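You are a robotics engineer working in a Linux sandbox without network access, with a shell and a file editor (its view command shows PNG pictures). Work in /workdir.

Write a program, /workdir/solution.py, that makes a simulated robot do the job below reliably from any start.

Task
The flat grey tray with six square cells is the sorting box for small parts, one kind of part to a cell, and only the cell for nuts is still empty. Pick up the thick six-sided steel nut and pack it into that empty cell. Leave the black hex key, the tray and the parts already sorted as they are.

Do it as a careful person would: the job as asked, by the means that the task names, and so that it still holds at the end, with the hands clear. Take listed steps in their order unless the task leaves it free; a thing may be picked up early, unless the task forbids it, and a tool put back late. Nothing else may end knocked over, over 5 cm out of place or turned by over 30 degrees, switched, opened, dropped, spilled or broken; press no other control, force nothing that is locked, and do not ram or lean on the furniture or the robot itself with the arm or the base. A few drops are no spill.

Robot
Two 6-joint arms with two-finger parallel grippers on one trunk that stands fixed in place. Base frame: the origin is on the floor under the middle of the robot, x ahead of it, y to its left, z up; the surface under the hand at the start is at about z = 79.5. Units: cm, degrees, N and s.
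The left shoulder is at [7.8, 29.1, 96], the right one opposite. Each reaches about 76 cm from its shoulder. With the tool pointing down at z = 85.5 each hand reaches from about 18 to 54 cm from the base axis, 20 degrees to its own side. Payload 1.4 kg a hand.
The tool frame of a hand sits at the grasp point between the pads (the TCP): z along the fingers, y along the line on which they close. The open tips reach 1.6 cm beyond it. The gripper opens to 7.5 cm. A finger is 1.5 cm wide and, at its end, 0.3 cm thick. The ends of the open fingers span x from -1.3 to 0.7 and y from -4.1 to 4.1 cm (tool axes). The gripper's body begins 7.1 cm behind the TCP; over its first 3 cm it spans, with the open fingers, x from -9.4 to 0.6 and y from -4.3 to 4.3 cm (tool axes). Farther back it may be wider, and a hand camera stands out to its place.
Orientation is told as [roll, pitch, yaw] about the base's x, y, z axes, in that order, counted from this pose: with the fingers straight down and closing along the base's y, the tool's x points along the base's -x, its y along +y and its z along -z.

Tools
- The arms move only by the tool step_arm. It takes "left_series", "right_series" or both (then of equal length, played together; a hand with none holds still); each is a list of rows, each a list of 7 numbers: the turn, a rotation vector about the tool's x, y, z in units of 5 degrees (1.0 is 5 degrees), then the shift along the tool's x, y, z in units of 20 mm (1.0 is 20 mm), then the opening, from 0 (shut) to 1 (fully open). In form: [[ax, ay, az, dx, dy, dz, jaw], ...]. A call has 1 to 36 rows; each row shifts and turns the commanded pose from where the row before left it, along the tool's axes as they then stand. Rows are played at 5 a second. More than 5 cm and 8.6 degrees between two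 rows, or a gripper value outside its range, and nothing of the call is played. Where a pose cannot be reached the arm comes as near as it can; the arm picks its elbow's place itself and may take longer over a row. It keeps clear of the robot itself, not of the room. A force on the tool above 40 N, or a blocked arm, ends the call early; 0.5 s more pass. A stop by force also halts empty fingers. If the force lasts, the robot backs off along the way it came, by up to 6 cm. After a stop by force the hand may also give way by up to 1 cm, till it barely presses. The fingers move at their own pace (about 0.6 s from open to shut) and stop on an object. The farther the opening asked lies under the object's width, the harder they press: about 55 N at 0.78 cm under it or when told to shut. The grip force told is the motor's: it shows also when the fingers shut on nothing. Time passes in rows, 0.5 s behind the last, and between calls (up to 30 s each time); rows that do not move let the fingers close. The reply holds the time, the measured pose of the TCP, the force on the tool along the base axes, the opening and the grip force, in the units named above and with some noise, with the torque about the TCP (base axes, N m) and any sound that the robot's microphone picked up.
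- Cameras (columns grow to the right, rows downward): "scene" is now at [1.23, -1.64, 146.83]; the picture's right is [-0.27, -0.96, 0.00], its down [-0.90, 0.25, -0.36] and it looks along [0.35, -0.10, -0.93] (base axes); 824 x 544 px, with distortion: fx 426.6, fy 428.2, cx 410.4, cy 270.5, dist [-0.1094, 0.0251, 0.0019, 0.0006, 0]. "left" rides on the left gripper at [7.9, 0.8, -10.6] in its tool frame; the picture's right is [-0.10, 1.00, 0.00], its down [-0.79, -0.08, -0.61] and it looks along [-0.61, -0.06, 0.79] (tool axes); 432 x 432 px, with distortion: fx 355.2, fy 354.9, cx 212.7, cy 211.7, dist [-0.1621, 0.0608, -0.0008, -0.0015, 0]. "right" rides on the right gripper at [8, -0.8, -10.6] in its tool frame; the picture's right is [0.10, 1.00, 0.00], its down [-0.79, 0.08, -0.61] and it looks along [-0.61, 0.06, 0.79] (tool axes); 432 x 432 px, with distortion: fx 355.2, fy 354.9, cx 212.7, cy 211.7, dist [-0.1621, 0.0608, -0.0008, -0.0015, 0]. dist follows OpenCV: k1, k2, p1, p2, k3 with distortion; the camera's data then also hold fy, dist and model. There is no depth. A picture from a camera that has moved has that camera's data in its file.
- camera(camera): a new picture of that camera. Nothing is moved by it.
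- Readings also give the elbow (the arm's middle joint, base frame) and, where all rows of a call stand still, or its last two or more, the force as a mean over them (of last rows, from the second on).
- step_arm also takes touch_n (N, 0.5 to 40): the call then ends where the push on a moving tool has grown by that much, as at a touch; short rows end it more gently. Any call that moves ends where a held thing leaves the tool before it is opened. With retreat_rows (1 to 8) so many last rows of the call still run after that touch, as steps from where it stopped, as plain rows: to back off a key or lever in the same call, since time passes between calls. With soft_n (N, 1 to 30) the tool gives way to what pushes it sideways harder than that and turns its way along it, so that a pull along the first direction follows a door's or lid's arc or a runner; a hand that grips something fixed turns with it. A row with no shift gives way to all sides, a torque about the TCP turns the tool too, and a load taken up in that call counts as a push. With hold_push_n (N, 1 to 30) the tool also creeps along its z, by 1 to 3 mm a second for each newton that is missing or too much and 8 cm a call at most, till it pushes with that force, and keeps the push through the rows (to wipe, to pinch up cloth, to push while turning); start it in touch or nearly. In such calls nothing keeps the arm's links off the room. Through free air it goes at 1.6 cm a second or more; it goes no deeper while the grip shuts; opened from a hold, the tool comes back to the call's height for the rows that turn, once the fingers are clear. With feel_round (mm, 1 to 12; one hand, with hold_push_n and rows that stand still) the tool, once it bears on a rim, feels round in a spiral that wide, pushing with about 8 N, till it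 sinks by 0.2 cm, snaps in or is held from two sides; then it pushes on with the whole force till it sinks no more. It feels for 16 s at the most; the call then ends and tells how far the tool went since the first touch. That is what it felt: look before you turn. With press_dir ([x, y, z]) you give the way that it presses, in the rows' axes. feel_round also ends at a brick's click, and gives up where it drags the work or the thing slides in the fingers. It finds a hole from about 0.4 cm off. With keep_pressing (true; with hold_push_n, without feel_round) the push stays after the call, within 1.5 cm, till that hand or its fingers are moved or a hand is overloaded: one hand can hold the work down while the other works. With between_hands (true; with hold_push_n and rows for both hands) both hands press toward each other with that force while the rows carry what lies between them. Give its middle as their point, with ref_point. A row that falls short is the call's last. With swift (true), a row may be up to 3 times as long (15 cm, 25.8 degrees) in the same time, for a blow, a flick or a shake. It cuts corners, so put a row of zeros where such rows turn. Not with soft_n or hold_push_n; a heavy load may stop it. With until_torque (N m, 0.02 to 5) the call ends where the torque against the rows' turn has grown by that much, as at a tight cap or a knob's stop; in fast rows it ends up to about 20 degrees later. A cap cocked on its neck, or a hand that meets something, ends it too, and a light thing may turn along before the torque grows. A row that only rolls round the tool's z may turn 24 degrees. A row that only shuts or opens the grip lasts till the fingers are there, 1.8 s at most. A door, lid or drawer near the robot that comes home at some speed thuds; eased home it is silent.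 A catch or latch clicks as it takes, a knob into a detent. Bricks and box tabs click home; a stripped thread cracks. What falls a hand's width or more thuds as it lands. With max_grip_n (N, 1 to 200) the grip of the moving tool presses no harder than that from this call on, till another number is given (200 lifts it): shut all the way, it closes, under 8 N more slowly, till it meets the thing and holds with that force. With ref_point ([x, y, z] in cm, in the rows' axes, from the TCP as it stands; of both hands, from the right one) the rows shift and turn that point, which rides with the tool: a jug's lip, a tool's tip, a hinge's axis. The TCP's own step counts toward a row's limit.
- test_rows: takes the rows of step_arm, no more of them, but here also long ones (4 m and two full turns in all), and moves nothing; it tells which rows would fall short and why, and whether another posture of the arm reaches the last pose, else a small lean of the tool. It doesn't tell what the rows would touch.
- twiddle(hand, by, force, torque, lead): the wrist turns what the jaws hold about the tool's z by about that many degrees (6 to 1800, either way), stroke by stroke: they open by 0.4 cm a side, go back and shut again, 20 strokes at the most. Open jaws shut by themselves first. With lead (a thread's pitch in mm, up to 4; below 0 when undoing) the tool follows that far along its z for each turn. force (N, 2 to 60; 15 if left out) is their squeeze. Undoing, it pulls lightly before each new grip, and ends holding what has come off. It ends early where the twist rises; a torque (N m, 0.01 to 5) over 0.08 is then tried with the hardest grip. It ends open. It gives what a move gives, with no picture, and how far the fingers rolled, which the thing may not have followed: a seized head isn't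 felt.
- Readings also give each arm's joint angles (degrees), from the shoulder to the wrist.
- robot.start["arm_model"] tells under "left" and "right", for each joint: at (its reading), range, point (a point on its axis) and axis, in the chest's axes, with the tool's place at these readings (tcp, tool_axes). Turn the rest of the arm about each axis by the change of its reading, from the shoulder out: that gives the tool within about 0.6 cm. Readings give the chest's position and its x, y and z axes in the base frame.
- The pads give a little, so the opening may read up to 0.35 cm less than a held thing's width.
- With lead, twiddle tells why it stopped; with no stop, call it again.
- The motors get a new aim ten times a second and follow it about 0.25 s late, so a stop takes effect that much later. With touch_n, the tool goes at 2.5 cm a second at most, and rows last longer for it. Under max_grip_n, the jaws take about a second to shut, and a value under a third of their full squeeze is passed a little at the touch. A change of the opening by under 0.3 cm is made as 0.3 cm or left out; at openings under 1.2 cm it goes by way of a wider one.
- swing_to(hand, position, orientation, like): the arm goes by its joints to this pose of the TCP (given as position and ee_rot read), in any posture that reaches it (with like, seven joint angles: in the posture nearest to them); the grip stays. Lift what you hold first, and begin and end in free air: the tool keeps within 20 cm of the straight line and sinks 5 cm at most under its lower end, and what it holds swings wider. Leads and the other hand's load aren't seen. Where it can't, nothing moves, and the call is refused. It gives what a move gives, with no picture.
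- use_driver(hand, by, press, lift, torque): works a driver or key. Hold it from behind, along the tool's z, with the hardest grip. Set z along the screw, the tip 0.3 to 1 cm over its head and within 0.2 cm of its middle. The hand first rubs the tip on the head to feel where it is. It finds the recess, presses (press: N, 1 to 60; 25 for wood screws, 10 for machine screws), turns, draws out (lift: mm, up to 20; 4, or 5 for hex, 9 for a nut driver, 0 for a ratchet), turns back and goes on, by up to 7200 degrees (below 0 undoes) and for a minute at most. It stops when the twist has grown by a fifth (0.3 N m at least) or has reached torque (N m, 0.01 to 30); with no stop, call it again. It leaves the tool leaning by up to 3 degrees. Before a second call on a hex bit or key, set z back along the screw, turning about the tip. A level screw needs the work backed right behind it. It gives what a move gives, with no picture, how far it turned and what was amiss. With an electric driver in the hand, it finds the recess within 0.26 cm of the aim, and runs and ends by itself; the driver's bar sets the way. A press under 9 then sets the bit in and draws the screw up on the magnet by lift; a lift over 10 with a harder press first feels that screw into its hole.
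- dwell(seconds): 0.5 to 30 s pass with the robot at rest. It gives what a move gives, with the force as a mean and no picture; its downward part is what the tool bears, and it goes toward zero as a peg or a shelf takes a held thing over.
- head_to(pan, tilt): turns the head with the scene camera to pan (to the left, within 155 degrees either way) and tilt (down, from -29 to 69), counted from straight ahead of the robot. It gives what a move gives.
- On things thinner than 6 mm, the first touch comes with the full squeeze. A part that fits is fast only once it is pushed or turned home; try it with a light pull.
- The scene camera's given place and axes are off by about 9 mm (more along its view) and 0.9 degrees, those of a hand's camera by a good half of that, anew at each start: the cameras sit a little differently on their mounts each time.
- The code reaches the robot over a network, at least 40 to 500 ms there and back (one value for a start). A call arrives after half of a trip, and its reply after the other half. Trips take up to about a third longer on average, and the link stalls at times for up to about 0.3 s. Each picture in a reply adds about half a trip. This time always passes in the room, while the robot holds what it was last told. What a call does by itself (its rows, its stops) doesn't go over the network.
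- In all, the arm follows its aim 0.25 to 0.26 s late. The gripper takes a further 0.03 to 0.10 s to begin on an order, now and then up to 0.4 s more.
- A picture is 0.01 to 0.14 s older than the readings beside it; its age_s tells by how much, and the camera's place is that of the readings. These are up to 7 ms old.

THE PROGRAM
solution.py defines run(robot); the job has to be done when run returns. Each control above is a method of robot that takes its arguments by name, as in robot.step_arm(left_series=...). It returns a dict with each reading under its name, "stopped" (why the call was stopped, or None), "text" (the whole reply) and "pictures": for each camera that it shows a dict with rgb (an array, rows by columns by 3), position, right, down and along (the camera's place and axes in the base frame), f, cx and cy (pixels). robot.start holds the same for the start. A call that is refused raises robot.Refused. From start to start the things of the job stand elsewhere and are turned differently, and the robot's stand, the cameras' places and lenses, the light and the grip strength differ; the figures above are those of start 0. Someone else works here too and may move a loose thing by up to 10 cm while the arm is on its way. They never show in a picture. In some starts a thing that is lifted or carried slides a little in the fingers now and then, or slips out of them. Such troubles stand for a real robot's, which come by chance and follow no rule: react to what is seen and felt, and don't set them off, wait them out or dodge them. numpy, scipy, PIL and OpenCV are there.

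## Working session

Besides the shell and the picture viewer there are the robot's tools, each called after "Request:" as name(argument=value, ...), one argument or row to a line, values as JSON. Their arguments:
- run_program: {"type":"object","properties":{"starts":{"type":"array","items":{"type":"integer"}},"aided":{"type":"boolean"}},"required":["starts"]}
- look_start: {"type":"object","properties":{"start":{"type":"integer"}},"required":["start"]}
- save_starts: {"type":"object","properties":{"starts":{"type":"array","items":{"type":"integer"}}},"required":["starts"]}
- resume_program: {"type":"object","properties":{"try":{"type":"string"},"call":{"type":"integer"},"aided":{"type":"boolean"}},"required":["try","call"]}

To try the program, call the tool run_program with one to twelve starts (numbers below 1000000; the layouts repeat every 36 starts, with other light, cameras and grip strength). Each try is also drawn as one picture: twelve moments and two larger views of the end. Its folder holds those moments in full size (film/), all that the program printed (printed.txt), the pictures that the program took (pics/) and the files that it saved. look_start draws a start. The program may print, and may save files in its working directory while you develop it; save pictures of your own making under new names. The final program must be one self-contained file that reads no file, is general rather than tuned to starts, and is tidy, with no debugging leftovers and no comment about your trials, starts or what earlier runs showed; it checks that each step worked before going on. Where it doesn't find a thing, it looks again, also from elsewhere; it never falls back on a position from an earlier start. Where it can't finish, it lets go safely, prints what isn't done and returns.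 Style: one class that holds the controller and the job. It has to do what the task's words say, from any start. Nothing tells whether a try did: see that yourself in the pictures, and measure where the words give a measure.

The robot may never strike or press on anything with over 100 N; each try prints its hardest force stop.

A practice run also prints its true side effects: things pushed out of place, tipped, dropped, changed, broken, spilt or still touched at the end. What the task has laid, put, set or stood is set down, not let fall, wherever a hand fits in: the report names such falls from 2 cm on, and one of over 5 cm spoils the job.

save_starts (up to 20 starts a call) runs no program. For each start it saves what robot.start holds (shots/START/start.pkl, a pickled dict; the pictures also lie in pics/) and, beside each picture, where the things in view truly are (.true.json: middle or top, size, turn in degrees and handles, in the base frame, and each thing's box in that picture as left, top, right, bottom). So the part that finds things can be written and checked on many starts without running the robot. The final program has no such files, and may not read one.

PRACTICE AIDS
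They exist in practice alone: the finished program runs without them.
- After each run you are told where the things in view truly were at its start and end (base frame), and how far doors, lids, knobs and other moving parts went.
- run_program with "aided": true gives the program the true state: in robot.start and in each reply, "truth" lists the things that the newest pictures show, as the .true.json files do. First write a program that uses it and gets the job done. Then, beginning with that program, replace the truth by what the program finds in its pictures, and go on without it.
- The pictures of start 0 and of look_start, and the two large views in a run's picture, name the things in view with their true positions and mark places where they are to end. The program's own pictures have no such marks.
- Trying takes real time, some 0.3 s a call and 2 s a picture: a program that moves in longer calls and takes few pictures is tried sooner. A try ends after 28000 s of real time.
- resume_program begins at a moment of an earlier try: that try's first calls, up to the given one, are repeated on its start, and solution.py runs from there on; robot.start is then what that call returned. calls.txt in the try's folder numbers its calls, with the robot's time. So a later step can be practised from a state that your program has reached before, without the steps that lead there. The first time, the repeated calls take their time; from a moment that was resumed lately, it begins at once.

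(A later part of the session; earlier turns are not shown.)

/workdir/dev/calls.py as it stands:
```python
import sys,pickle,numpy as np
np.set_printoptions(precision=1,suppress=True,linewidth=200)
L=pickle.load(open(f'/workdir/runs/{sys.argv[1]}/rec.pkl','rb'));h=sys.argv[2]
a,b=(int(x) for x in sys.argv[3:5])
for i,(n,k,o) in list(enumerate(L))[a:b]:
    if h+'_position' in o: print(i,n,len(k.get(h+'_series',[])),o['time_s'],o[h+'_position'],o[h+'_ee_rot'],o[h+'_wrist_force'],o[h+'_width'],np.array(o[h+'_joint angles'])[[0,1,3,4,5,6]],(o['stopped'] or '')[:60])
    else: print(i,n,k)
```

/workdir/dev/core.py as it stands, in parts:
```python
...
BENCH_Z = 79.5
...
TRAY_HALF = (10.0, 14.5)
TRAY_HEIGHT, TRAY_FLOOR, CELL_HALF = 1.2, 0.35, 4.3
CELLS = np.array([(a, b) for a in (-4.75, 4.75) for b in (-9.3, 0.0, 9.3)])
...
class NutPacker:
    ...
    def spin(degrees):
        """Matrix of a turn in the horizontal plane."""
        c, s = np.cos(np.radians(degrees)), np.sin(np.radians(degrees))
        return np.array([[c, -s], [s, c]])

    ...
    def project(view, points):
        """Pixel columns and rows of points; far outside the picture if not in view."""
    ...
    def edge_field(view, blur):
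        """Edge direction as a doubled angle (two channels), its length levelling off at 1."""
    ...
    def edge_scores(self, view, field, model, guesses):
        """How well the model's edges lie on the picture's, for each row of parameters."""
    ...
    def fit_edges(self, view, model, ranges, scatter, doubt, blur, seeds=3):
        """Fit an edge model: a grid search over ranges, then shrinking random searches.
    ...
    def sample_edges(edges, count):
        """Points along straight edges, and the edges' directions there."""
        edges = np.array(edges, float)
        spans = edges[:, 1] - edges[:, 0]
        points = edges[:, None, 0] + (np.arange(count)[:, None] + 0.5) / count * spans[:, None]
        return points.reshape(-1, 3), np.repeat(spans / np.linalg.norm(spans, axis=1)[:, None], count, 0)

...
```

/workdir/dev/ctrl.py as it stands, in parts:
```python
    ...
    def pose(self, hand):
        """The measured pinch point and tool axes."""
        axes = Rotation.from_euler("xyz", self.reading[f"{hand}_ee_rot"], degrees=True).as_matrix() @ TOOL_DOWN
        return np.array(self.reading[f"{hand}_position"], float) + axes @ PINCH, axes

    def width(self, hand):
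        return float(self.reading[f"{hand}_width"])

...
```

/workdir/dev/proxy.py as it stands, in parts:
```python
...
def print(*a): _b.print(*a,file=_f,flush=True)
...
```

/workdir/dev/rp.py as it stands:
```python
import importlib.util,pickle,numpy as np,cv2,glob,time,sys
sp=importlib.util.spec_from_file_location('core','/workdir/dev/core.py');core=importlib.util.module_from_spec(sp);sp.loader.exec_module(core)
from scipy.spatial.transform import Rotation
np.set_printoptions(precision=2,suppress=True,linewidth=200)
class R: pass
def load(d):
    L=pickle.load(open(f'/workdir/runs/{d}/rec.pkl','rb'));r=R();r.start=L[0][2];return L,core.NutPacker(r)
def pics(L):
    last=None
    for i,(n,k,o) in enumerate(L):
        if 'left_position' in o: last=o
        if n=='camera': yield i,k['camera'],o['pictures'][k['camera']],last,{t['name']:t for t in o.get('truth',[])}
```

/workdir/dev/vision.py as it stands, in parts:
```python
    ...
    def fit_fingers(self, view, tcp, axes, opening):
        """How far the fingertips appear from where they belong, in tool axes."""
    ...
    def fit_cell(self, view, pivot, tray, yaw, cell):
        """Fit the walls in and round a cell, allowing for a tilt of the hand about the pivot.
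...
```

```bash
cd /workdir && cat ls_truth.py; python3 ls_truth.py 2>&1 | head -60
```

```text
import json,pickle,sys,os
for i in sorted(int(d) for d in os.listdir('shots')):
    s=pickle.load(open(f'shots/{i}/start.pkl','rb'))
    th={}
    for c in('scene','left','right'):
        for t in json.load(open(f'shots/{i}/pics/000_{c}.true.json'))['things']:
            th.setdefault(t['name'],t)
    g=lambda n:(th[n].get('centre',th[n].get('top'))[:2],th[n]['yaw']) if n in th else None
    wells=[n for n in th if 'well' in n and 'six' not in n]
    print(i,'L',[round(v) for v in s['left_position']],'R',[round(v) for v in s['right_position']],'nut',g('nut'),th['nut']['size'] if 'nut' in th else '','key',g('hex key'),[(w[:12],g(w)) for w in wells],[n for n in th if n not in wells+['nut','hex key','bolt','insulating tape','six-well puck tray']])
0 L [29, 16, 100] R [31, -12, 100] nut ([33.6, 2.7], 46.0) [1.9, 1.6, 0.8] key ([36.3, -14.7], -161.0) [('middle front', ([49.5, 5.0], -90.0))] ['ring gauge', 'puck carrier']
1 L [33, 25, 100] R [27, -5, 100] nut ([40.4, 14.6], 2.0) [1.9, 1.6, 0.8] key ([41.3, -5.8], 68.0) [('middle front', ([52.8, 0.0], -90.0))] ['puck carrier']
2 L [30, 14, 100] R [31, -13, 100] nut ([42.7, 3.2], -79.0) [1.9, 1.6, 0.8] key ([38.4, -5.0], -90.0) [('middle front', ([50.7, 5.0], -90.0))] []
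3 L [31, 13, 100] R [26, -9, 100] nut ([44.2, 4.9], 144.0) [1.9, 1.6, 0.8] key ([44.8, -8.3], -70.0) [('middle front', ([58.9, 0.0], -90.0))] []
4 L [31, 13, 100] R [31, -13, 100] nut ([39.1, 1.4], 38.0) [1.9, 1.6, 0.8] key ([39.5, -21.8], -115.0) [('middle front', ([60.3, -4.2], -90.0))] []
5 L [30, 15, 100] R [26, -8, 100] nut ([39.9, 10.6], 49.0) [1.9, 1.6, 0.8] key ([40.5, -17.0], -110.0) [('middle front', ([51.8, -5.0], -90.0))] []
6 L [31, 13, 100] R [30, -15, 100] nut ([51.1, 5.6], -165.0) [1.9, 1.6, 0.8] key ([47.5, -13.4], -165.0) [('middle front', ([60.3, -10.9], -90.0))] ['puck carrier']
7 L [28, 44, 100] R [29, -17, 100] nut ([44.9, 1.9], 148.0) [1.9, 1.6, 0.8] key ([51.2, -33.5], -172.0) [('middle front', ([65.3, -12.7], -90.0))] []
8 L [29, 17, 100] R [26, -7, 100] nut ([43.5, 9.7], 101.0) [1.9, 1.6, 0.8] key ([44.8, -13.7], -75.0) [('middle front', ([65.3, -4.1], -90.0))] []
9 L [26, 8, 100] R [30, -14, 100] nut ([45.6, 0.3], -23.0) [1.9, 1.6, 0.8] key ([43.2, -15.0], -90.0) [('middle front', ([55.5, -5.0], -90.0))] []
10 L [29, 16, 100] R [26, -9, 100] nut ([40.4, -1.3], -146.0) [1.9, 1.6, 0.8] key ([49.7, -21.3], 81.0) [('middle front', ([55.3, 1.2], -90.0))] ['puck carrier']
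11 L [27, 7, 100] R [29, -17, 100] nut ([52.5, -4.2], -158.0) [1.9, 1.6, 0.8] key ([45.8, -25.0], -82.0) [('middle front', ([60.3, -6.3], -90.0))] []
12 L [26, 7, 100] R [30, -15, 100] nut ([47.9, -2.0], -50.0) [1.9, 1.6, 0.8] key ([46.5, -31.3], -148.0) [('middle front', ([65.3, -12.6], -90.0))] []
13 L [29, 16, 103] R [26, -7, 102] nut ([47.0, 14.0], -28.0) [1.9, 1.6, 0.8] key ([40.2, -6.5], -37.0) [('middle front', ([55.3, -0.9], -90.0))] []
14 L [31, 12, 100] R [26, -8, 100] nut ([43.4, 8.3], 165.0) [1.9, 1.6, 0.8] key ([55.1, -26.1], -24.0) [('middle front', ([60.3, -3.6], -90.0))] []
15 L [29, 16, 100] R [26, -6, 100] nut ([44.3, 5.2], 58.0) [1.9, 1.6, 0.8] key ([45.5, -11.9], -87.0) [('middle front', ([55.3, 5.0], -90.0))] []
16 L [30, 25, 100] R [27, -4, 100] nut ([39.5, 16.8], 130.0) [1.9, 1.6, 0.8] key ([47.0, -17.5], -160.0) [('middle front', ([60.3, 3.3], -90.0))] ['puck carrier']
17 L [26, 10, 103] R [30, -13, 100] nut ([49.9, 2.8], -3.0) [1.9, 1.6, 0.8] key ([45.3, -13.7], -99.0) [('middle front', ([60.1, 0.0], -90.0))] ['ring gauge']
18 L [27, 6, 100] R [29, -16, 100] nut ([39.9, -4.5], -149.0) [1.9, 1.6, 0.8] key ([57.5, -30.8], 177.0) [('middle front', ([60.3, -11.3], -90.0))] []
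19 L [32, 23, 100] R [27, -3, 100] nut ([45.1, 18.2], 108.0) [1.9, 1.6, 0.8] key ([45.4, 2.3], -9.0) [('middle front', ([61.2, 5.0], -90.0))] []
20 L [28, 18, 100] R [26, -9, 100] nut ([43.2, 11.5], -73.0) [1.9, 1.6, 0.8] key ([45.7, -22.6], -76.0) [('middle front', ([56.2, -5.0], -90.0))] []
21 L [29, 16, 100] R [31, -13, 100] nut ([41.8, 4.3], -166.0) [1.9, 1.6, 0.8] key ([39.5, -22.2], -15.0) [('middle front', ([50.4, 0.0], -90.0))] ['puck carrier', 'ring gauge']
22 L [31, 24, 100] R [26, -8, 100] nut ([42.6, 9.3], -166.0) [1.9, 1.6, 0.8] key ([46.3, -12.9], -97.0) [('middle front', ([57.6, 5.0], -90.0))] []
23 L [31, 13, 100] R [31, -13, 100] nut ([42.8, -0.9], -9.0) [1.9, 1.6, 0.8] key ([41.8, -11.9], -125.0) [('middle front', ([55.7, 0.0], -90.0))] []
24 L [29, 16, 102] R [25, -10, 103] nut ([35.9, 6.9], -75.0) [1.9, 1.6, 0.8] key ([35.0, -19.6], -80.0) [('middle front', ([49.5, 0.0], -90.0))] ['puck carrier']
25 L [31, 25, 103] R [27, -4, 100] nut ([55.8, 19.4], 179.0) [1.9, 1.6, 0.8] key ([55.6, -14.1], -97.0) [('middle front', ([65.3, 4.8], -90.0))] []
26 L [33, 22, 100] R [26, -9, 100] nut ([46.6, 15.4], -39.0) [1.9, 1.6, 0.8] key ([49.0, -8.3], 119.0) [('middle front', ([60.4, 0.0], -90.0))] []
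27 L [24, 48, 103] R [27, -6, 100] nut ([38.3, 8.9], 153.0) [1.9, 1.6, 0.8] key ([34.2, -10.6], 103.0) [('middle front', ([46.2, 0.0], -90.0))] []
28 L [29, 17, 100] R [31, -12, 100] nut ([40.5, 13.2], 94.0) [1.9, 1.6, 0.8] key ([43.2, 4.0], 108.0) [('middle front', ([55.1, 0.0], -90.0))] []
29 L [30, 15, 100] R [26, -8, 100] nut ([39.2, 12.7], 89.0) [1.9, 1.6, 0.8] key ([35.0, -10.0], -144.0) [('middle front', ([47.4, -5.0], -90.0))] ['puck carrier']
30 L [29, 16, 100] R [30, -14, 100] nut ([38.3, 0.0], -46.0) [1.9, 1.6, 0.8] key ([45.3, -12.4], 121.0) [('middle front', ([60.3, 4.3], -90.0))] []
31 L [30, 14, 100] R [26, -8, 100] nut ([42.9, 0.5], 20.0) [1.9, 1.6, 0.8] key ([47.5, -5.4], -11.0) [('middle front', ([65.3, 6.2], -90.0))] []
32 L [27, 6, 100] R [29, -16, 100] nut ([39.4, -13.3], -28.0) [1.9, 1.6, 0.8] key ([40.4, -22.0], 103.0) [('middle front', ([51.2, -5.0], -90.0))] []
33 L [29, 17, 100] R [27, -4, 100] nut ([40.9, 15.5], -116.0) [1.9, 1.6, 0.8] key ([42.6, -11.0], 79.0) [('middle front', ([53.2, 0.0], -90.0))] []
34 L [28, 18, 100] R [26, -9, 100] nut ([46.6, 14.0], 160.0) [1.9, 1.6, 0.8] key ([41.4, -26.8], -91.0) [('middle front', ([60.3, -5.2], -90.0))] []
35 L [29, 17, 100] R [26, -7, 102] nut ([46.4, 14.1], 44.0) [1.9, 1.6, 0.8] key ([46.6, -10.4], 130.0) [('middle front', ([60.3, 0.3], -90.0))] []
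36 L [28, 18, 100] R [26, -7, 100] nut ([33.6, 2.7], 46.0) [1.9, 1.6, 0.8] key ([36.3, -14.7], -161.0) [('middle front', ([49.5, 5.0], -90.0))] ['puck carrier']
37 L [27, 20, 103] R [27, -5, 100] nut ([40.4, 14.6], 2.0) [1.9, 1.6, 0.8] key ([41.3, -5.8], 68.0) [('middle front', ([52.8, 0.0], -90.0))] []
38 L [30, 14, 102] R [31, -13, 100] nut ([42.7, 3.2], -79.0) [1.9, 1.6, 0.8] key ([38.4, -5.0], -90.0) [('middle front', ([50.7, 5.0], -90.0))] []
39 L [28, 17, 100] R [31, -12, 100] nut ([44.2, 4.9], 144.0) [1.9, 1.6, 0.8] key ([44.8, -8.3], -70.0) [('middle front', ([58.9, 0.0], -90.0))] []
```

```bash
cd /workdir/dev && python3 calls.py 007_start7 right 0 70 | cut -c1-220; python3 - <<'E'
from rp import *
L,P=load('007_start7')
ims=[]
for i,c,p,last,tr in pics(L):
    if c!='scene':
        print(i,c,{k:(v.get('centre',v.get('top'))) for k,v in tr.items() if 'well' in k or k=='nut'})
        ims.append(p['rgb'])
cv2.imwrite('/tmp/a.png',cv2.cvtColor(cv2.resize(np.hstack(ims[-2:]),None,fx=1.6,fy=1.6),cv2.COLOR_RGB2BGR))
E
```

```text
0 start 0 0.0 [28.86, -16.85, 99.86] [0.5, -0.3, -0.1] [0.8, -0.4, 0.6] 7.5 [25.6  6.3 93.7 79.6 89.6 25.7] 
1 step_arm 8 2.3 [22.28, -35.99, 101.84] [-0.2, -0.1, 0.1] [4.3, -1.5, 2.9] 7.5 [-16.  -11.9 106.4  85.3  90.1 -16.1] 
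2 head_to 0 3.7 [22.21, -35.95, 101.81] [-0.2, -0.1, 0.1] [2.9, -0.8, 0.8] 7.5 [-16.  -12.1 106.6  85.3  90.1 -16.1] 
3 camera {'camera': 'scene'}
4 step_arm 18 9.7 [45.34, 3.54, 86.89] [0.1, -13.3, 40.0] [-11.0, -10.2, -2.1] 7.5 [40.4 62.5 34.3 70.  89.9  0.4] 
5 camera {'camera': 'right'}
6 step_arm 18 14.9 [21.94, -35.9, 101.56] [0.2, 0.6, 0.0] [0.3, 1.3, -1.3] 7.5 [-16.2 -12.  107.4  85.3  90.  -16.2] 
7 head_to 0 16.2 [21.95, -35.91, 101.56] [0.1, 0.6, 0.0] [2.0, 0.9, -2.2] 7.5 [-16.2 -12.  107.3  85.3  90.  -16.2] 
8 camera {'camera': 'scene'}
9 step_arm 16 21.6 [45.43, -3.05, 86.66] [0.2, -13.0, 34.0] [-5.9, -4.2, -0.5] 7.5 [34.3 47.8 62.  57.2 89.9  0.3] 
10 camera {'camera': 'right'}
11 step_arm 5 24.2 [45.35, -2.82, 84.06] [0.3, -12.5, 15.2] [0.5, -1.2, 0.5] 3.8 [34.2 49.6 64.7 53.7 93.7 18.6] 
12 camera {'camera': 'right'}
13 step_arm 2 26.1 [45.12, -2.94, 83.01] [0.2, -12.2, 15.2] [4.8, 2.3, 1.3] 3.8 [34.3 49.9 66.6 51.9 93.7 18.7] 
14 step_arm 2 27.3 [45.17, -2.97, 82.53] [0.3, -12.4, 15.1] [0.5, 0.4, 0.8] 3.8 [34.2 50.  67.5 50.7 93.7 18.7] 
15 step_arm 2 28.5 [45.09, -2.95, 82.12] [0.3, -12.4, 15.2] [1.4, 0.2, 2.0] 3.8 [34.3 50.1 68.3 49.7 93.8 18.7] 
16 step_arm 2 29.8 [45.1, -2.98, 81.69] [0.3, -12.4, 15.1] [1.0, -0.6, 1.5] 3.8 [34.2 50.3 68.9 48.9 93.7 18.7] 
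17 step_arm 2 31.0 [45.16, -3.01, 81.59] [0.3, -12.5, 15.1] [0.3, -0.2, 4.4] 3.8 [34.2 50.5 68.9 48.7 93.7 18.7] 
18 step_arm 2 32.2 [45.15, -2.98, 81.56] [0.3, -12.5, 15.1] [3.1, 1.2, 5.7] 3.8 [34.2 50.5 68.9 48.7 93.7 18.7] 
19 step_arm 2 33.5 [45.17, -3.0, 81.53] [0.4, -12.5, 15.1] [4.0, 1.6, 6.9] 3.79 [34.2 50.5 68.9 48.6 93.7 18.7] 
20 step_arm 2 34.7 [45.2, -3.04, 81.58] [0.4, -12.5, 15.0] [3.2, 1.7, 3.4] 3.8 [34.1 50.4 69.  48.6 93.7 18.7] 
21 camera {'camera': 'right'}
22 step_arm 3 36.8 [44.69, -3.35, 82.6] [-0.2, -10.9, 15.2] [-0.9, -0.9, -2.1] 3.8 [34.2 50.2 67.  52.6 93.7 18.7] 
23 step_arm 2 38.0 [44.58, -3.42, 82.01] [-0.2, -11.0, 15.1] [4.8, 3.6, 0.0] 3.8 [34.2 50.1 68.6 51.  93.7 18.7] 
24 step_arm 2 39.3 [44.66, -3.31, 81.71] [0.0, -11.4, 15.2] [3.8, 2.8, -0.7] 3.8 [34.2 50.1 69.1 50.  93.7 18.7] 
25 step_arm 2 40.5 [44.69, -3.3, 81.63] [0.0, -11.5, 15.1] [5.7, 3.6, 1.6] 3.8 [34.2 50.2 69.3 49.6 93.7 18.7] 
26 step_arm 2 41.8 [44.67, -3.28, 81.61] [0.1, -11.7, 15.2] [5.4, 4.1, 3.5] 3.8 [34.2 49.9 69.9 49.1 93.7 18.7] 
27 step_arm 2 43.0 [44.68, -3.32, 81.56] [0.1, -11.7, 15.1] [7.0, 4.1, 5.7] 3.79 [34.2 49.9 69.9 49.  93.7 18.7] 
28 step_arm 2 44.2 [44.67, -3.31, 81.53] [0.1, -11.8, 15.1] [7.1, 4.3, 7.3] 3.79 [34.2 49.9 70.1 48.9 93.7 18.7] 
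29 step_arm 2 45.5 [44.64, -3.27, 81.51] [0.1, -11.8, 15.2] [4.9, 2.8, 7.7] 3.79 [34.3 49.9 70.2 48.7 93.7 18.7] 
30 step_arm 2 46.7 [44.63, -3.28, 81.55] [0.2, -11.9, 15.1] [1.3, 0.8, 5.1] 3.8 [34.2 49.7 70.4 48.6 93.7 18.7] 
31 camera {'camera': 'right'}
32 step_arm 4 49.2 [44.69, -3.08, 81.56] [0.9, -12.2, 15.0] [1.7, 1.6, 4.5] 1.52 [34.2 49.6 70.6 48.  93.1 18.8] 
33 step_arm 4 50.8 [44.28, -3.49, 83.79] [-0.1, -10.5, 15.2] [0.5, 0.5, -2.6] 1.52 [34.2 48.8 66.9 54.5 93.5 18.8] 
34 step_arm 11 53.8 [56.46, -10.78, 84.92] [-0.3, -17.3, 20.3] [-14.2, -4.5, -1.8] 1.51 [21.  64.8 34.5 63.3 90.5  0.7] 
35 step_arm 7 56.3 [63.39, -11.02, 84.18] [-0.2, -31.7, 18.3] [-1.1, -0.9, 0.1] 1.51 [18.4 67.2 35.  46.1 90.2  0.1] 
36 camera {'camera': 'right'}
37 step_arm 3 58.4 [65.75, -11.42, 84.62] [-0.2, -37.1, 17.4] [3.4, 1.9, 1.5] 1.51 [17.3 67.3 35.8 39.7 90.1  0. ] 
38 camera {'camera': 'right'}
39 step_arm 2 60.3 [66.77, -11.42, 85.56] [-0.3, -38.8, 17.3] [-14.4, -4.9, -0.5] 1.51 [17.  69.7 29.8 41.6 90.1 -0.2] 
40 step_arm 4 61.9 [66.49, -11.71, 82.67] [-0.2, -37.3, 17.3] [13.2, 5.3, 1.7] 1.51 [16.8 70.6 33.9 38.2 90.  -0.3] 
41 step_arm 2 63.2 [66.77, -11.65, 83.22] [-0.2, -38.3, 17.3] [11.1, 4.3, 4.7] 1.51 [16.8 70.  34.2 37.4 90.  -0.3] 
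42 step_arm 2 64.4 [66.77, -11.66, 83.17] [-0.1, -38.4, 17.2] [11.0, 4.0, 5.2] 1.51 [16.8 69.8 34.9 36.9 89.8 -0.4] 
43 step_arm 2 65.7 [66.74, -11.68, 83.23] [-0.1, -38.5, 17.2] [3.0, 1.8, 1.4] 1.51 [16.8 69.5 35.3 36.8 89.8 -0.4] 
44 step_arm 4 67.5 [66.56, -11.71, 83.06] [-0.1, -38.0, 17.2] [-9.5, -1.4, -0.6] 2.92 [16.8 69.4 35.7 37.  89.8 -0.4] 
45 step_arm 5 69.7 [65.3, -12.04, 85.49] [-0.1, -34.7, 17.3] [-5.8, -3.1, -2.5] 2.92 [16.8 70.  27.5 47.8 89.9 -0.4] stopped in row 5 (right hand): the force on the tool passed 
46 step_arm 3 71.0 [63.82, -12.49, 83.61] [-0.1, -30.4, 17.4] [-3.5, -0.5, -0.9] 2.92 [16.8 70.4 29.4 49.8 89.8 -0.5] stopped in row 3 (right hand): the force on the tool passed 
47 step_arm 4 72.5 [62.75, -12.76, 84.22] [0.0, -27.8, 17.4] [4.3, 1.1, 1.0] 2.92 [16.9 70.6 27.  54.7 89.8 -0.4] stopped in row 4 (right hand): the force on the tool passed 
48 step_arm 3 74.1 [61.1, -13.25, 82.98] [0.1, -23.4, 17.4] [11.9, 3.6, -1.5] 2.92 [16.9 70.8 28.2 57.6 89.7 -0.5] stopped in row 3 (right hand): the force on the tool passed 
49 step_arm 4 75.8 [58.33, -14.1, 82.01] [0.1, -16.5, 17.3] [-4.7, -1.1, -5.6] 2.92 [16.8 70.7 29.5 63.4 89.8 -0.5] stopped in row 3 (right hand): the force on the tool passed 
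50 step_arm 5 77.4 [57.82, -14.16, 84.83] [0.1, -16.7, 17.4] [7.2, 3.2, 0.6] 2.92 [17.  67.9 28.6 66.8 89.7 -0.4] stopped in row 4 (right hand): the force on the tool passed 
51 step_arm 3 78.6 [55.72, -14.81, 82.63] [0.3, -10.2, 17.4] [-6.4, -1.7, -6.1] 2.92 [16.9 71.  27.2 71.6 89.6 -0.4] stopped in row 2 (right hand): the force on the tool passed 
5 right {'nut': [44.9, -4.6, 79.9], 'middle front tray well': [65.3, -12.7, 79.8], 'six-well puck tray': [70.0, -12.7, 80.1]}
10 right {'nut': [44.9, -4.6, 79.9], 'middle front tray well': [65.3, -12.7, 79.8], 'six-well puck tray': [70.0, -12.7, 80.1]}
12 right {'nut': [44.9, -4.6, 79.9], 'middle front tray well': [65.3, -12.7, 79.8], 'six-well puck tray': [70.0, -12.7, 80.1]}
21 right {'nut': [44.9, -4.6, 79.9], 'middle front tray well': [65.3, -12.7, 79.8], 'six-well puck tray': [70.0, -12.7, 80.1]}
31 right {'nut': [44.9, -4.6, 79.9], 'middle front tray well': [65.3, -12.7, 79.8], 'six-well puck tray': [70.0, -12.7, 80.1]}
36 right {'nut': [63.1, -11.8, 81.7], 'middle front tray well': [65.3, -12.7, 79.8], 'six-well puck tray': [70.0, -12.7, 80.1]}
38 right {'nut': [65.7, -12.0, 82.0], 'middle front tray well': [65.3, -12.7, 79.8], 'six-well puck tray': [70.0, -12.7, 80.1]}
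```

View /tmp/a.png

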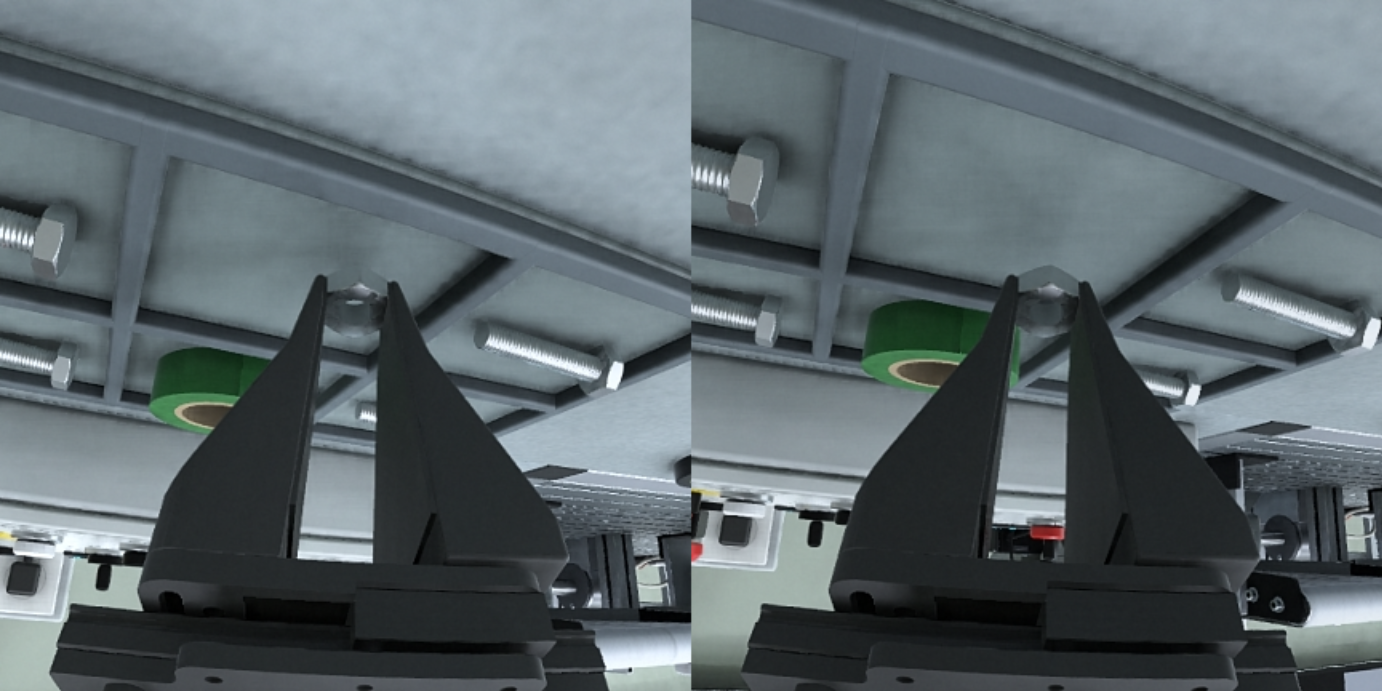

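```bash
cd /workdir/dev && cat > t4.py <<'E'
from rp import *
import sys,os,re
runs=sys.argv[1:]
def cellpics(d):
    L,P=load(d)
    out=[]
    P.mount_error={}
    for i,c,p,last,tr in pics(L):
        if c=='scene': continue
        P.reading=last
        pt,ax=P.pose(c); w=P.width(c); view=dict(p)
        if w>2.5:
            s,e=P.fit_fingers(view,pt-ax@core.PINCH,ax,w)
            if s>0.35: P.mount_error.setdefault(c,[]).append(e)
            continue
        view['position']=view['position']-ax@np.median(P.mount_error.get(c,[np.zeros(3)]),0)
        out.append((d,i,c,view,pt,ax,tr))
    return out
if __name__=='__main__':
    A=[]
    for d in runs: A+=cellpics(d)
    pickle.dump(A,open('cellpics.pkl','wb'))
    print(len(A))
E
python3 t4.py $(cd ../runs; ls -d 007* 006*) 2>&1 | tail -3
cat > t5.py <<'E'
from rp import *
A=pickle.load(open('cellpics.pkl','rb'))
L,P=load('007_start0')
for d,i,c,view,pt,ax,tr in A:
    if 'middle front tray well' not in tr or 'nut' not in tr: continue
    cell=np.array(tr['middle front tray well'].get('centre',tr['middle front tray well'].get('top')));nut=np.array(tr['nut']['centre'])
    want=pt+(np.r_[cell[:2],79.85]-nut)
    t=time.time()
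    o=[]
    for off in ((0,0),(2,-1.5)):
        s,f=P.fit_cell(view,pt,want[:2]+off+[4.75,0],0.0,np.array([-4.75,0]))
        o.append((round(s,2),f-want))
    print(d,i,'lean',round(np.degrees(np.arccos(-ax[2,2]))),'read-true',pt-nut,*o,round(time.time()-t,1))
E
python3 t5.py
```

```text
    L=pickle.load(open(f'/workdir/runs/{d}/rec.pkl','rb'));r=R();r.start=L[0][2];return L,core.NutPacker(r)
                  ~~~~^^^^^^^^^^^^^^^^^^^^^^^^^^^^^^^^^^^
FileNotFoundError: [Errno 2] No such file or directory: '/workdir/runs/006_start0/rec.pkl'Traceback (most recent call last):
  File "/workdir/dev/t5.py", line 2, in <module>
    A=pickle.load(open('cellpics.pkl','rb'))
                  ~~~~^^^^^^^^^^^^^^^^^^^^^
FileNotFoundError: [Errno 2] No such file or directory: 'cellpics.pkl'
```

```bash
cd /workdir/dev && python3 t4.py $(cd ../runs; ls -d 007*) 2>&1 | tail -3; python3 t5.py
```

```text
20
007_start0 26 lean 9 read-true [-0.1 -0.1  0.2] (0.31, array([ 0.12, -0.09, -0.21])) (0.31, array([ 0.04, -0.07, -0.05])) 0.4
007_start0 28 lean 9 read-true [-0.09 -0.14  0.18] (0.34, array([ 0.02, -0.03, -0.1 ])) (0.33, array([ 0.06, -0.03, -0.11])) 0.4
007_start1 22 lean 21 read-true [ 0.19 -0.31  0.3 ] (0.27, array([-0.06,  0.14, -0.12])) (0.28, array([-0.05,  0.15, -0.15])) 0.4
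007_start1 24 lean 21 read-true [ 0.19 -0.28  0.27] (0.27, array([ 0.18,  0.12, -0.69])) (0.26, array([-0.23,  0.07, -0.38])) 0.4
007_start10 21 lean 21 read-true [0.12 0.07 0.15] (0.25, array([ 0.04, -0.11, -0.17])) (0.25, array([-0.07, -0.02, -0.06])) 0.4
007_start10 23 lean 23 read-true [ 0.02 -0.16  0.14] (0.26, array([-0.08, -0.02, -0.  ])) (0.25, array([-0.03, -0.07, -0.09])) 0.4
007_start2 31 lean 9 read-true [-0.38 -0.21  0.05] (0.28, array([ 0.67, -0.36,  0.1 ])) (0.28, array([ 0.69, -0.36,  0.09])) 0.4
007_start2 33 lean 11 read-true [-0.   -0.35  0.38] (0.26, array([ 0.32, -0.26, -0.27])) (0.26, array([ 0.31, -0.25, -0.23])) 0.4
007_start3 31 lean 31 read-true [ 0.09 -0.54  0.77] (0.3, array([ 0.95, -0.29, -0.67])) (0.32, array([ 0.74, -0.21, -0.52])) 0.4
007_start3 33 lean 33 read-true [ 0.04 -0.71  0.86] (0.3, array([ 0.88, -0.43, -0.73])) (0.31, array([ 0.77, -0.38, -0.65])) 0.4
007_start4 21 lean 27 read-true [0.09 0.41 0.47] (0.32, array([ 0.24,  0.2 , -0.21])) (0.32, array([ 0.32,  0.24, -0.26])) 0.4
007_start4 23 lean 30 read-true [0.09 0.39 0.59] (0.29, array([ 0.37,  0.13, -0.39])) (0.3, array([ 0.6 ,  0.14, -0.58])) 0.4
007_start5 21 lean 25 read-true [ 0.13 -0.49  0.57] (0.23, array([ 0.29,  0.01, -0.34])) (0.23, array([ 0.04,  0.07, -0.25])) 0.4
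007_start5 23 lean 25 read-true [-0.04 -0.7   0.63] (0.26, array([ 0.08, -0.1 , -0.33])) (0.24, array([ 0.11, -0.27, -0.66])) 0.4
007_start7 36 lean 32 read-true [0.86 0.96 1.32] (0.32, array([ 1.84,  0.63, -0.86])) (0.32, array([ 1.48, -0.06, -0.69])) 0.3
007_start7 38 lean 37 read-true [0.72 0.79 1.52] (0.29, array([ 1.41,  0.08, -0.86])) (0.32, array([ 1.17,  0.08, -0.77])) 0.3
007_start8 21 lean 36 read-true [ 0.3 -0.1 -0.1] (0.33, array([-0.19,  0.02, -0.35])) (0.34, array([-0.32, -0.05, -0.26])) 0.4
007_start8 23 lean 37 read-true [ 0.21 -0.07 -0.04] (0.34, array([-0.27, -0.07, -0.27])) (0.34, array([-0.17, -0.06, -0.32])) 0.4
007_start9 21 lean 17 read-true [-0.14 -0.21  0.07] (0.34, array([ 0.03,  0.2 , -0.19])) (0.34, array([ 0.05,  0.22, -0.22])) 0.4
007_start9 23 lean 19 read-true [-0.24  0.04  0.05] (0.35, array([-0.05,  0.17, -0.14])) (0.34, array([-0.06,  0.17, -0.16])) 0.4
```

```bash
cd /workdir/dev && cat > t6.py <<'E'
from rp import *
from core import *
A=pickle.load(open('cellpics.pkl','rb'))
L,P=load('007_start0')
def fit_cell(self, view, pivot, tray, yaw, cell, zs=(0,),pz=0.01,sz=0.35,H=1.2,CH=4.3,FL=0.35,seeds=3,draw=False):
        eye = (view["position"][:2] - tray) @ self.spin(yaw)
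        edges = []
        for middle, half, outward in [(c, (CH, CH), -1) for c in CELLS] + [((0, 0), TRAY_HALF, 1)]:
            for normal in np.array([(1, 0), (0, 1), (-1, 0), (0, -1)]):
                ends = [middle + (normal + sign * normal[::-1]) * half for sign in (-1, 1)]
                heights = [H]
                if outward * normal @ (eye - ends[0]) > 0:
                    heights.append(0.0 if outward > 0 else FL)
                stops = np.linspace(*ends, 4 if outward > 0 else 2)
                edges += [((*a, z), (*b, z)) for z in heights for a, b in zip(stops, stops[1:])]
        points, tangents = self.sample_edges(edges, 7)
        turn = Rotation.from_euler("z", yaw, degrees=True).as_matrix()
        origin = np.array([*tray, BENCH_Z]) - pivot
        close = np.abs(points[:, :2] - cell).max(1) < 10
        points, tangents = points[close] @ turn.T + origin, tangents[close] @ turn.T
        floor = turn @ (*cell, TRAY_FLOOR) + origin
        sight=view['position']-pivot-floor
        shear=np.array([(1,0,0),(0,1,0),sight/sight[2]])
        def model(guesses):
            tilt = Rotation.from_rotvec(guesses[:, 3:], degrees=True).as_matrix().transpose(0, 2, 1)
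            return pivot + (guesses[:, :3]@shear)[:,None] + points @ tilt, tangents @ tilt, np.ones(len(points))
        across, tilts = np.arange(-3.2, 3.3, 0.4), [-3.5, 0.0, 3.5]
        score, best = self.fit_edges(view, model, (across, across, zs, tilts, tilts, tilts),
                                     (0.3, 0.3, sz, 2.0, 2.0, 2.0), (0, 0, pz, 1e-4, 1e-4, 1e-4), 3.0,seeds)
        r=score, pivot + best[:3]@shear + Rotation.from_rotvec(best[3:], degrees=True).apply(floor)
        if draw:
            im=cv2.resize(view['rgb'],None,fx=2,fy=2)
            u,v=self.project(view,model(best[None])[0][0])
            for a,b in zip(u,v): cv2.circle(im,(int(2*a+.5),int(2*b+.5)),2,(255,0,0),-1)
            return r,im,best
        return r
def ev(**k):
    E=[];S=[];t=time.time()
    for d,i,c,view,pt,ax,tr in A:
        cell=np.array(tr['middle front tray well'].get('centre',tr['middle front tray well'].get('top')));nut=np.array(tr['nut']['centre'])
        want=pt+(np.r_[cell[:2],79.85]-nut)
        for off in ((0,0),(2,-1.5)):
            s,f=fit_cell(P,view,pt,want[:2]+off+[4.75,0],0.0,np.array([-4.75,0]),**k)
            E.append(f-want);S.append(s)
    E=np.array(E);print(k,'score',np.mean(S).round(3),np.min(S).round(3),'mean',E.mean(0),'sd',E.std(0),'max',np.abs(E).max(0),round((time.time()-t)/len(S),2),flush=True)
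if __name__=='__main__':
    ev()
    ev(pz=0.002)
    ev(pz=0.002,zs=(0,.7,1.4))
    ev(pz=0.002,zs=(0,.7,1.4),H=1.1)
    ev(pz=0.002,zs=(0,.7,1.4),CH=4.35)
    ev(pz=0.002,zs=(0,.7,1.4),CH=4.4)
    ev(pz=0.002,zs=(0,.7,1.4),CH=4.2)
E
python3 t6.py
```

```text
{} score 0.303 0.243 mean [ 0.19  0.   -0.25] sd [0.4  0.21 0.21] max [1.15 0.78 0.66] 0.19
{'pz': 0.002} score 0.301 0.242 mean [ 0.22  0.01 -0.26] sd [0.42 0.19 0.22] max [1.3  0.66 0.76] 0.18
{'pz': 0.002, 'zs': (0, 0.7, 1.4)} score 0.305 0.243 mean [ 0.15  0.01 -0.2 ] sd [0.39 0.2  0.18] max [1.77 0.64 0.66] 0.37
{'pz': 0.002, 'zs': (0, 0.7, 1.4), 'H': 1.1} score 0.314 0.251 mean [ 0.09 -0.   -0.07] sd [0.27 0.16 0.21] max [0.75 0.35 0.53] 0.35
{'pz': 0.002, 'zs': (0, 0.7, 1.4), 'CH': 4.35} score 0.304 0.232 mean [ 0.14 -0.06 -0.25] sd [0.28 0.27 0.17] max [0.91 1.04 0.59] 0.36
{'pz': 0.002, 'zs': (0, 0.7, 1.4), 'CH': 4.4} score 0.295 0.23 mean [ 0.27 -0.14 -0.41] sd [0.33 0.3  0.22] max [1.32 1.08 0.94] 0.34
{'pz': 0.002, 'zs': (0, 0.7, 1.4), 'CH': 4.2} score 0.28 0.226 mean [ 0.24  0.02 -0.26] sd [0.4  0.27 0.26] max [1.77 0.8  0.82] 0.33
```

```bash
cd /workdir/dev && cat > t7.py <<'E'
from t6 import *
b=dict(pz=0.002,zs=(0,.7,1.4))
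ev(**b,H=1.05)
ev(**b,H=1.1,CH=4.35)
ev(**b,H=1.1,CH=4.33,FL=0.3)
ev(**b,H=1.15,CH=4.35,FL=0.3)
ev(**b,H=1.1,CH=4.35,FL=0.4)
ims=[]
for k in (15,3,8):
    d,i,c,view,pt,ax,tr=A[k]
    cell=np.array(tr['middle front tray well'].get('centre',tr['middle front tray well'].get('top')));nut=np.array(tr['nut']['centre'])
    want=pt+(np.r_[cell[:2],79.85]-nut)
    r,im,best=fit_cell(P,view,pt,want[:2]+[4.75,0],0.0,np.array([-4.75,0]),draw=True,H=1.1,**b);print(r,want,best)
    ims.append(im[:600])
cv2.imwrite('/tmp/a.png',cv2.cvtColor(np.hstack(ims[:2]),cv2.COLOR_RGB2BGR))
E
python3 t7.py
```

```text
{'pz': 0.002, 'zs': (0, 0.7, 1.4), 'H': 1.05} score 0.321 0.242 mean [ 0.11 -0.02 -0.05] sd [0.34 0.17 0.19] max [1.41 0.39 0.53] 0.34
{'pz': 0.002, 'zs': (0, 0.7, 1.4), 'H': 1.1, 'CH': 4.35} score 0.314 0.244 mean [ 0.18 -0.03 -0.16] sd [0.36 0.18 0.21] max [1.38 0.43 0.59] 0.33
{'pz': 0.002, 'zs': (0, 0.7, 1.4), 'H': 1.1, 'CH': 4.33, 'FL': 0.3} score 0.31 0.234 mean [ 0.12 -0.03 -0.12] sd [0.26 0.17 0.21] max [0.94 0.39 0.61] 0.34
{'pz': 0.002, 'zs': (0, 0.7, 1.4), 'H': 1.15, 'CH': 4.35, 'FL': 0.3} score 0.303 0.226 mean [ 0.13 -0.04 -0.21] sd [0.29 0.23 0.22] max [0.9  1.06 0.64] 0.35
{'pz': 0.002, 'zs': (0, 0.7, 1.4), 'H': 1.1, 'CH': 4.35, 'FL': 0.4} score 0.322 0.255 mean [ 0.17 -0.03 -0.18] sd [0.29 0.17 0.22] max [0.93 0.4  0.64] 0.37
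(0.3525340420750676, array([ 66.17, -11.83,  81.32])) [ 66.02 -11.91  81.37] [ 2.07  0.82  1.51  0.96 -4.5   0.06]
(0.27172826896770214, array([53.1 , -0.14, 79.6 ])) [52.99 -0.28 80.12] [-0.19  0.18 -0.26  1.66 -1.66 -0.98]
(0.32298524445470866, array([59.55, -0.62, 80.38])) [58.99 -0.54 80.62] [ 0.87 -0.31  0.47 -2.22 -3.03  1.74]
```

View /tmp/a.png

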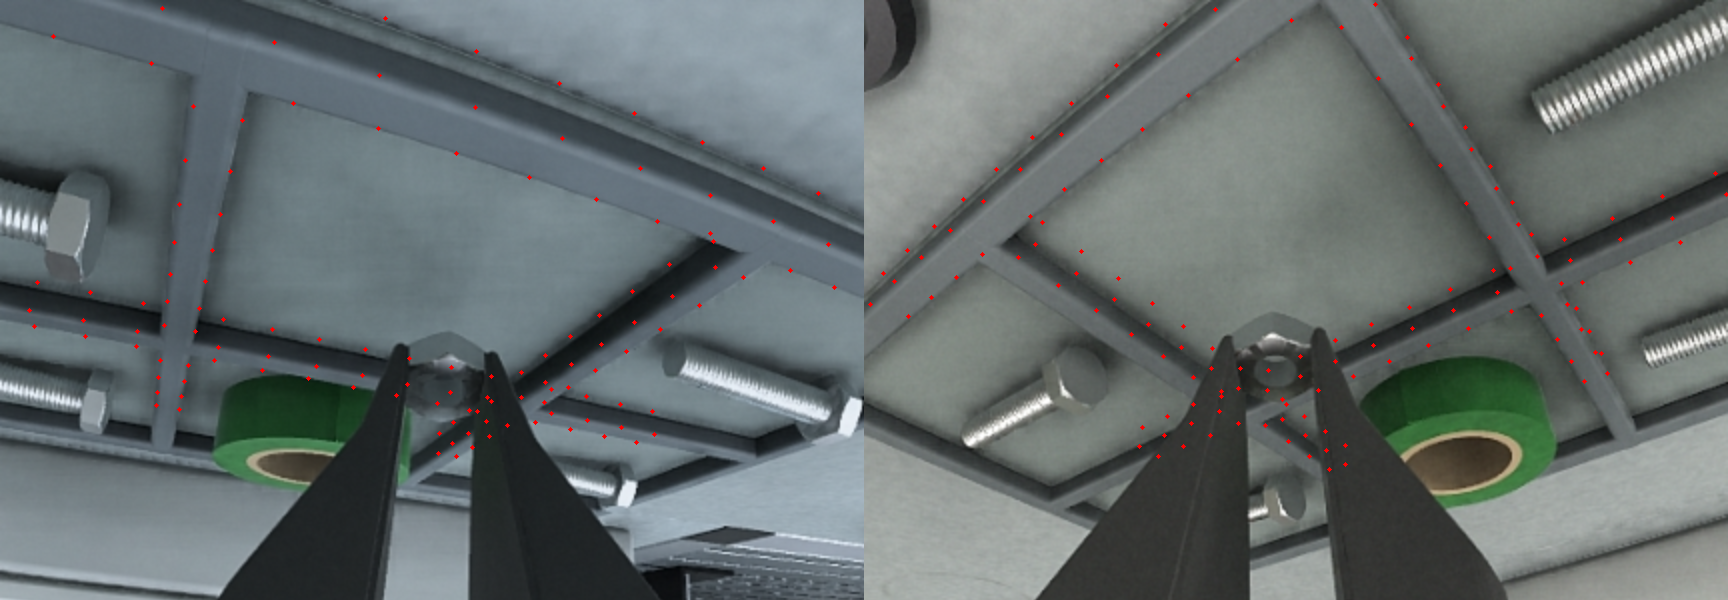

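```bash
cd /workdir/dev && cat > t8.py <<'E'
from rp import *
from core import *
from scipy.optimize import minimize
A=pickle.load(open('cellpics.pkl','rb'))
L,P=load('007_start0')
def geom(eye,H,HD,FL,CHa,CHb,ca,cb,HO):
    edges=[]
    cells=np.array([(a,b) for a in (-ca,ca) for b in (-cb,0,cb)])
    for middle, half, outward in [(c, (CHa, CHb), -1) for c in cells] + [((0, 0), TRAY_HALF, 1)]:
        for normal in np.array([(1, 0), (0, 1), (-1, 0), (0, -1)]):
            ends = [middle + (normal + sign * normal[::-1]) * half for sign in (-1, 1)]
            rim=(np.abs(middle+normal*half)>np.array(TRAY_HALF)-2).any()
            heights=[HO if outward>0 else H if rim else HD]
            if outward * normal @ (eye - ends[0]) > 0:
                heights.append(0.0 if outward > 0 else FL)
            stops = np.linspace(*ends, 4 if outward > 0 else 2)
            edges += [((*a, z), (*b, z)) for z in heights for a, b in zip(stops, stops[1:])]
    return P.sample_edges(edges,14)
g=np.array([1.1,1.0,0.4,4.3,4.3,4.75,9.3,1.1])
D=[]
for d,i,c,view,pt,ax,tr in A[::1]:
    cell=np.array(tr['middle front tray well'].get('centre',tr['middle front tray well'].get('top')));nut=np.array(tr['nut']['centre'])
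    want=pt+(np.r_[cell[:2],79.85]-nut)
    org=want+[4.75,0,-0.35]
    eye=view['position'][:2]-org[:2]
    pts,_=geom(eye,*g); keep=np.abs(pts[:,:2]-[-4.75,0]).max(1)<12
    D.append(dict(view=view,pt=pt,org=org,eye=eye,keep=keep,F=[P.edge_field(view,b) for b in (3,1.5,0.7)],x=np.zeros(6)))
def sc(d,g,X,f):
    pts,tan=geom(d['eye'],*g);pts,tan=pts[d['keep']]+d['org']-d['pt'],tan[d['keep']]
    def model(G):
        tilt = Rotation.from_rotvec(G[:, 3:], degrees=True).as_matrix().transpose(0, 2, 1)
        return d['pt']+G[:,None,:3]+pts@tilt,tan@tilt,np.ones(len(pts))
    return P.edge_scores(d['view'],d['F'][f],model,X)
rng=np.random.default_rng(0)
def pose(d,s0,fs):
    s=np.array([.3,.3,.3,2.5,2.5,2.5])*s0;x=d['x']
    for f in fs:
        X=x+s*rng.standard_normal((300,6));v=sc(d,g,X,f);e=X[np.argsort(-v)[:25]];x=e.mean(0);s=0.4*s+0.7*e.std(0)
    d['x']=x;return v.max()
for it in range(6):
    v=[pose(d,1 if it==0 else 0.3,[0,0,0,1,1,1,1,2,2,2,2] if it==0 else [1,1,2,2,2,2]) for d in D]
    print(np.mean(v).round(3),g,np.mean([d['x'] for d in D],0),np.std([d['x'] for d in D],0),flush=True)
    for k in range(8):
        c=g[k]+np.arange(-3,4)*0.04
        vs=[]
        for a in c:
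            gg=g.copy();gg[k]=a;vs.append(np.mean([sc(d,gg,d['x'][None],2)[0] for d in D]))
        g[k]=c[np.argmax(vs)]
E
python3 t8.py
```

```text
0.292 [1.1  1.   0.4  4.3  4.3  4.75 9.3  1.1 ] [ 0.11  0.01 -0.35 -0.32 -2.88  0.2 ] [0.16 0.13 0.2  1.7  2.19 0.87]Traceback (most recent call last):
  File "/workdir/dev/t8.py", line 47, in <module>
    gg=g.copy();gg[k]=a;vs.append(np.mean([sc(d,gg,d['x'][None],2)[0] for d in D]))
                                           ~~^^^^^^^^^^^^^^^^^^^^^
  File "/workdir/dev/t8.py", line 29, in sc
    pts,tan=geom(d['eye'],*g);pts,tan=pts[d['keep']]+d['org']-d['pt'],tan[d['keep']]
                                      ~~~^^^^^^^^^^^
IndexError: boolean index did not match indexed array along axis 0; size of axis is 742 but size of corresponding boolean axis is 714
```

```bash
cd /workdir/dev && sed -i 's/if outward \* normal @ (eye - ends\[0\]) > 0:/if outward * normal @ (eye - (np.sign(middle)*(4.75,9.3)+normal*(4.3 if outward<0 else np.array(TRAY_HALF)))) > 0:/' t8.py && python3 t8.py
```

```text
0.292 [1.1  1.   0.4  4.3  4.3  4.75 9.3  1.1 ] [ 0.11  0.01 -0.35 -0.32 -2.88  0.2 ] [0.16 0.13 0.2  1.7  2.19 0.87]
0.3 [1.1  0.96 0.44 4.3  4.34 4.75 9.34 1.14] [ 0.11  0.01 -0.37 -0.32 -3.18  0.16] [0.16 0.14 0.22 1.62 2.26 0.89]
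0.301 [1.1  0.96 0.44 4.3  4.34 4.75 9.34 1.14] [ 0.11  0.01 -0.39 -0.34 -3.31  0.18] [0.17 0.14 0.22 1.61 2.37 0.89]
0.301 [1.1  0.96 0.44 4.3  4.34 4.75 9.34 1.14] [ 0.11  0.01 -0.39 -0.35 -3.37  0.18] [0.18 0.14 0.23 1.6  2.42 0.9 ]
0.301 [1.1  0.96 0.44 4.3  4.34 4.75 9.34 1.14] [ 0.11  0.01 -0.39 -0.35 -3.41  0.18] [0.18 0.15 0.24 1.58 2.46 0.91]
0.301 [1.1  0.96 0.44 4.3  4.34 4.75 9.34 1.14] [ 0.11  0.01 -0.39 -0.33 -3.38  0.19] [0.18 0.14 0.24 1.6  2.45 0.92]
```

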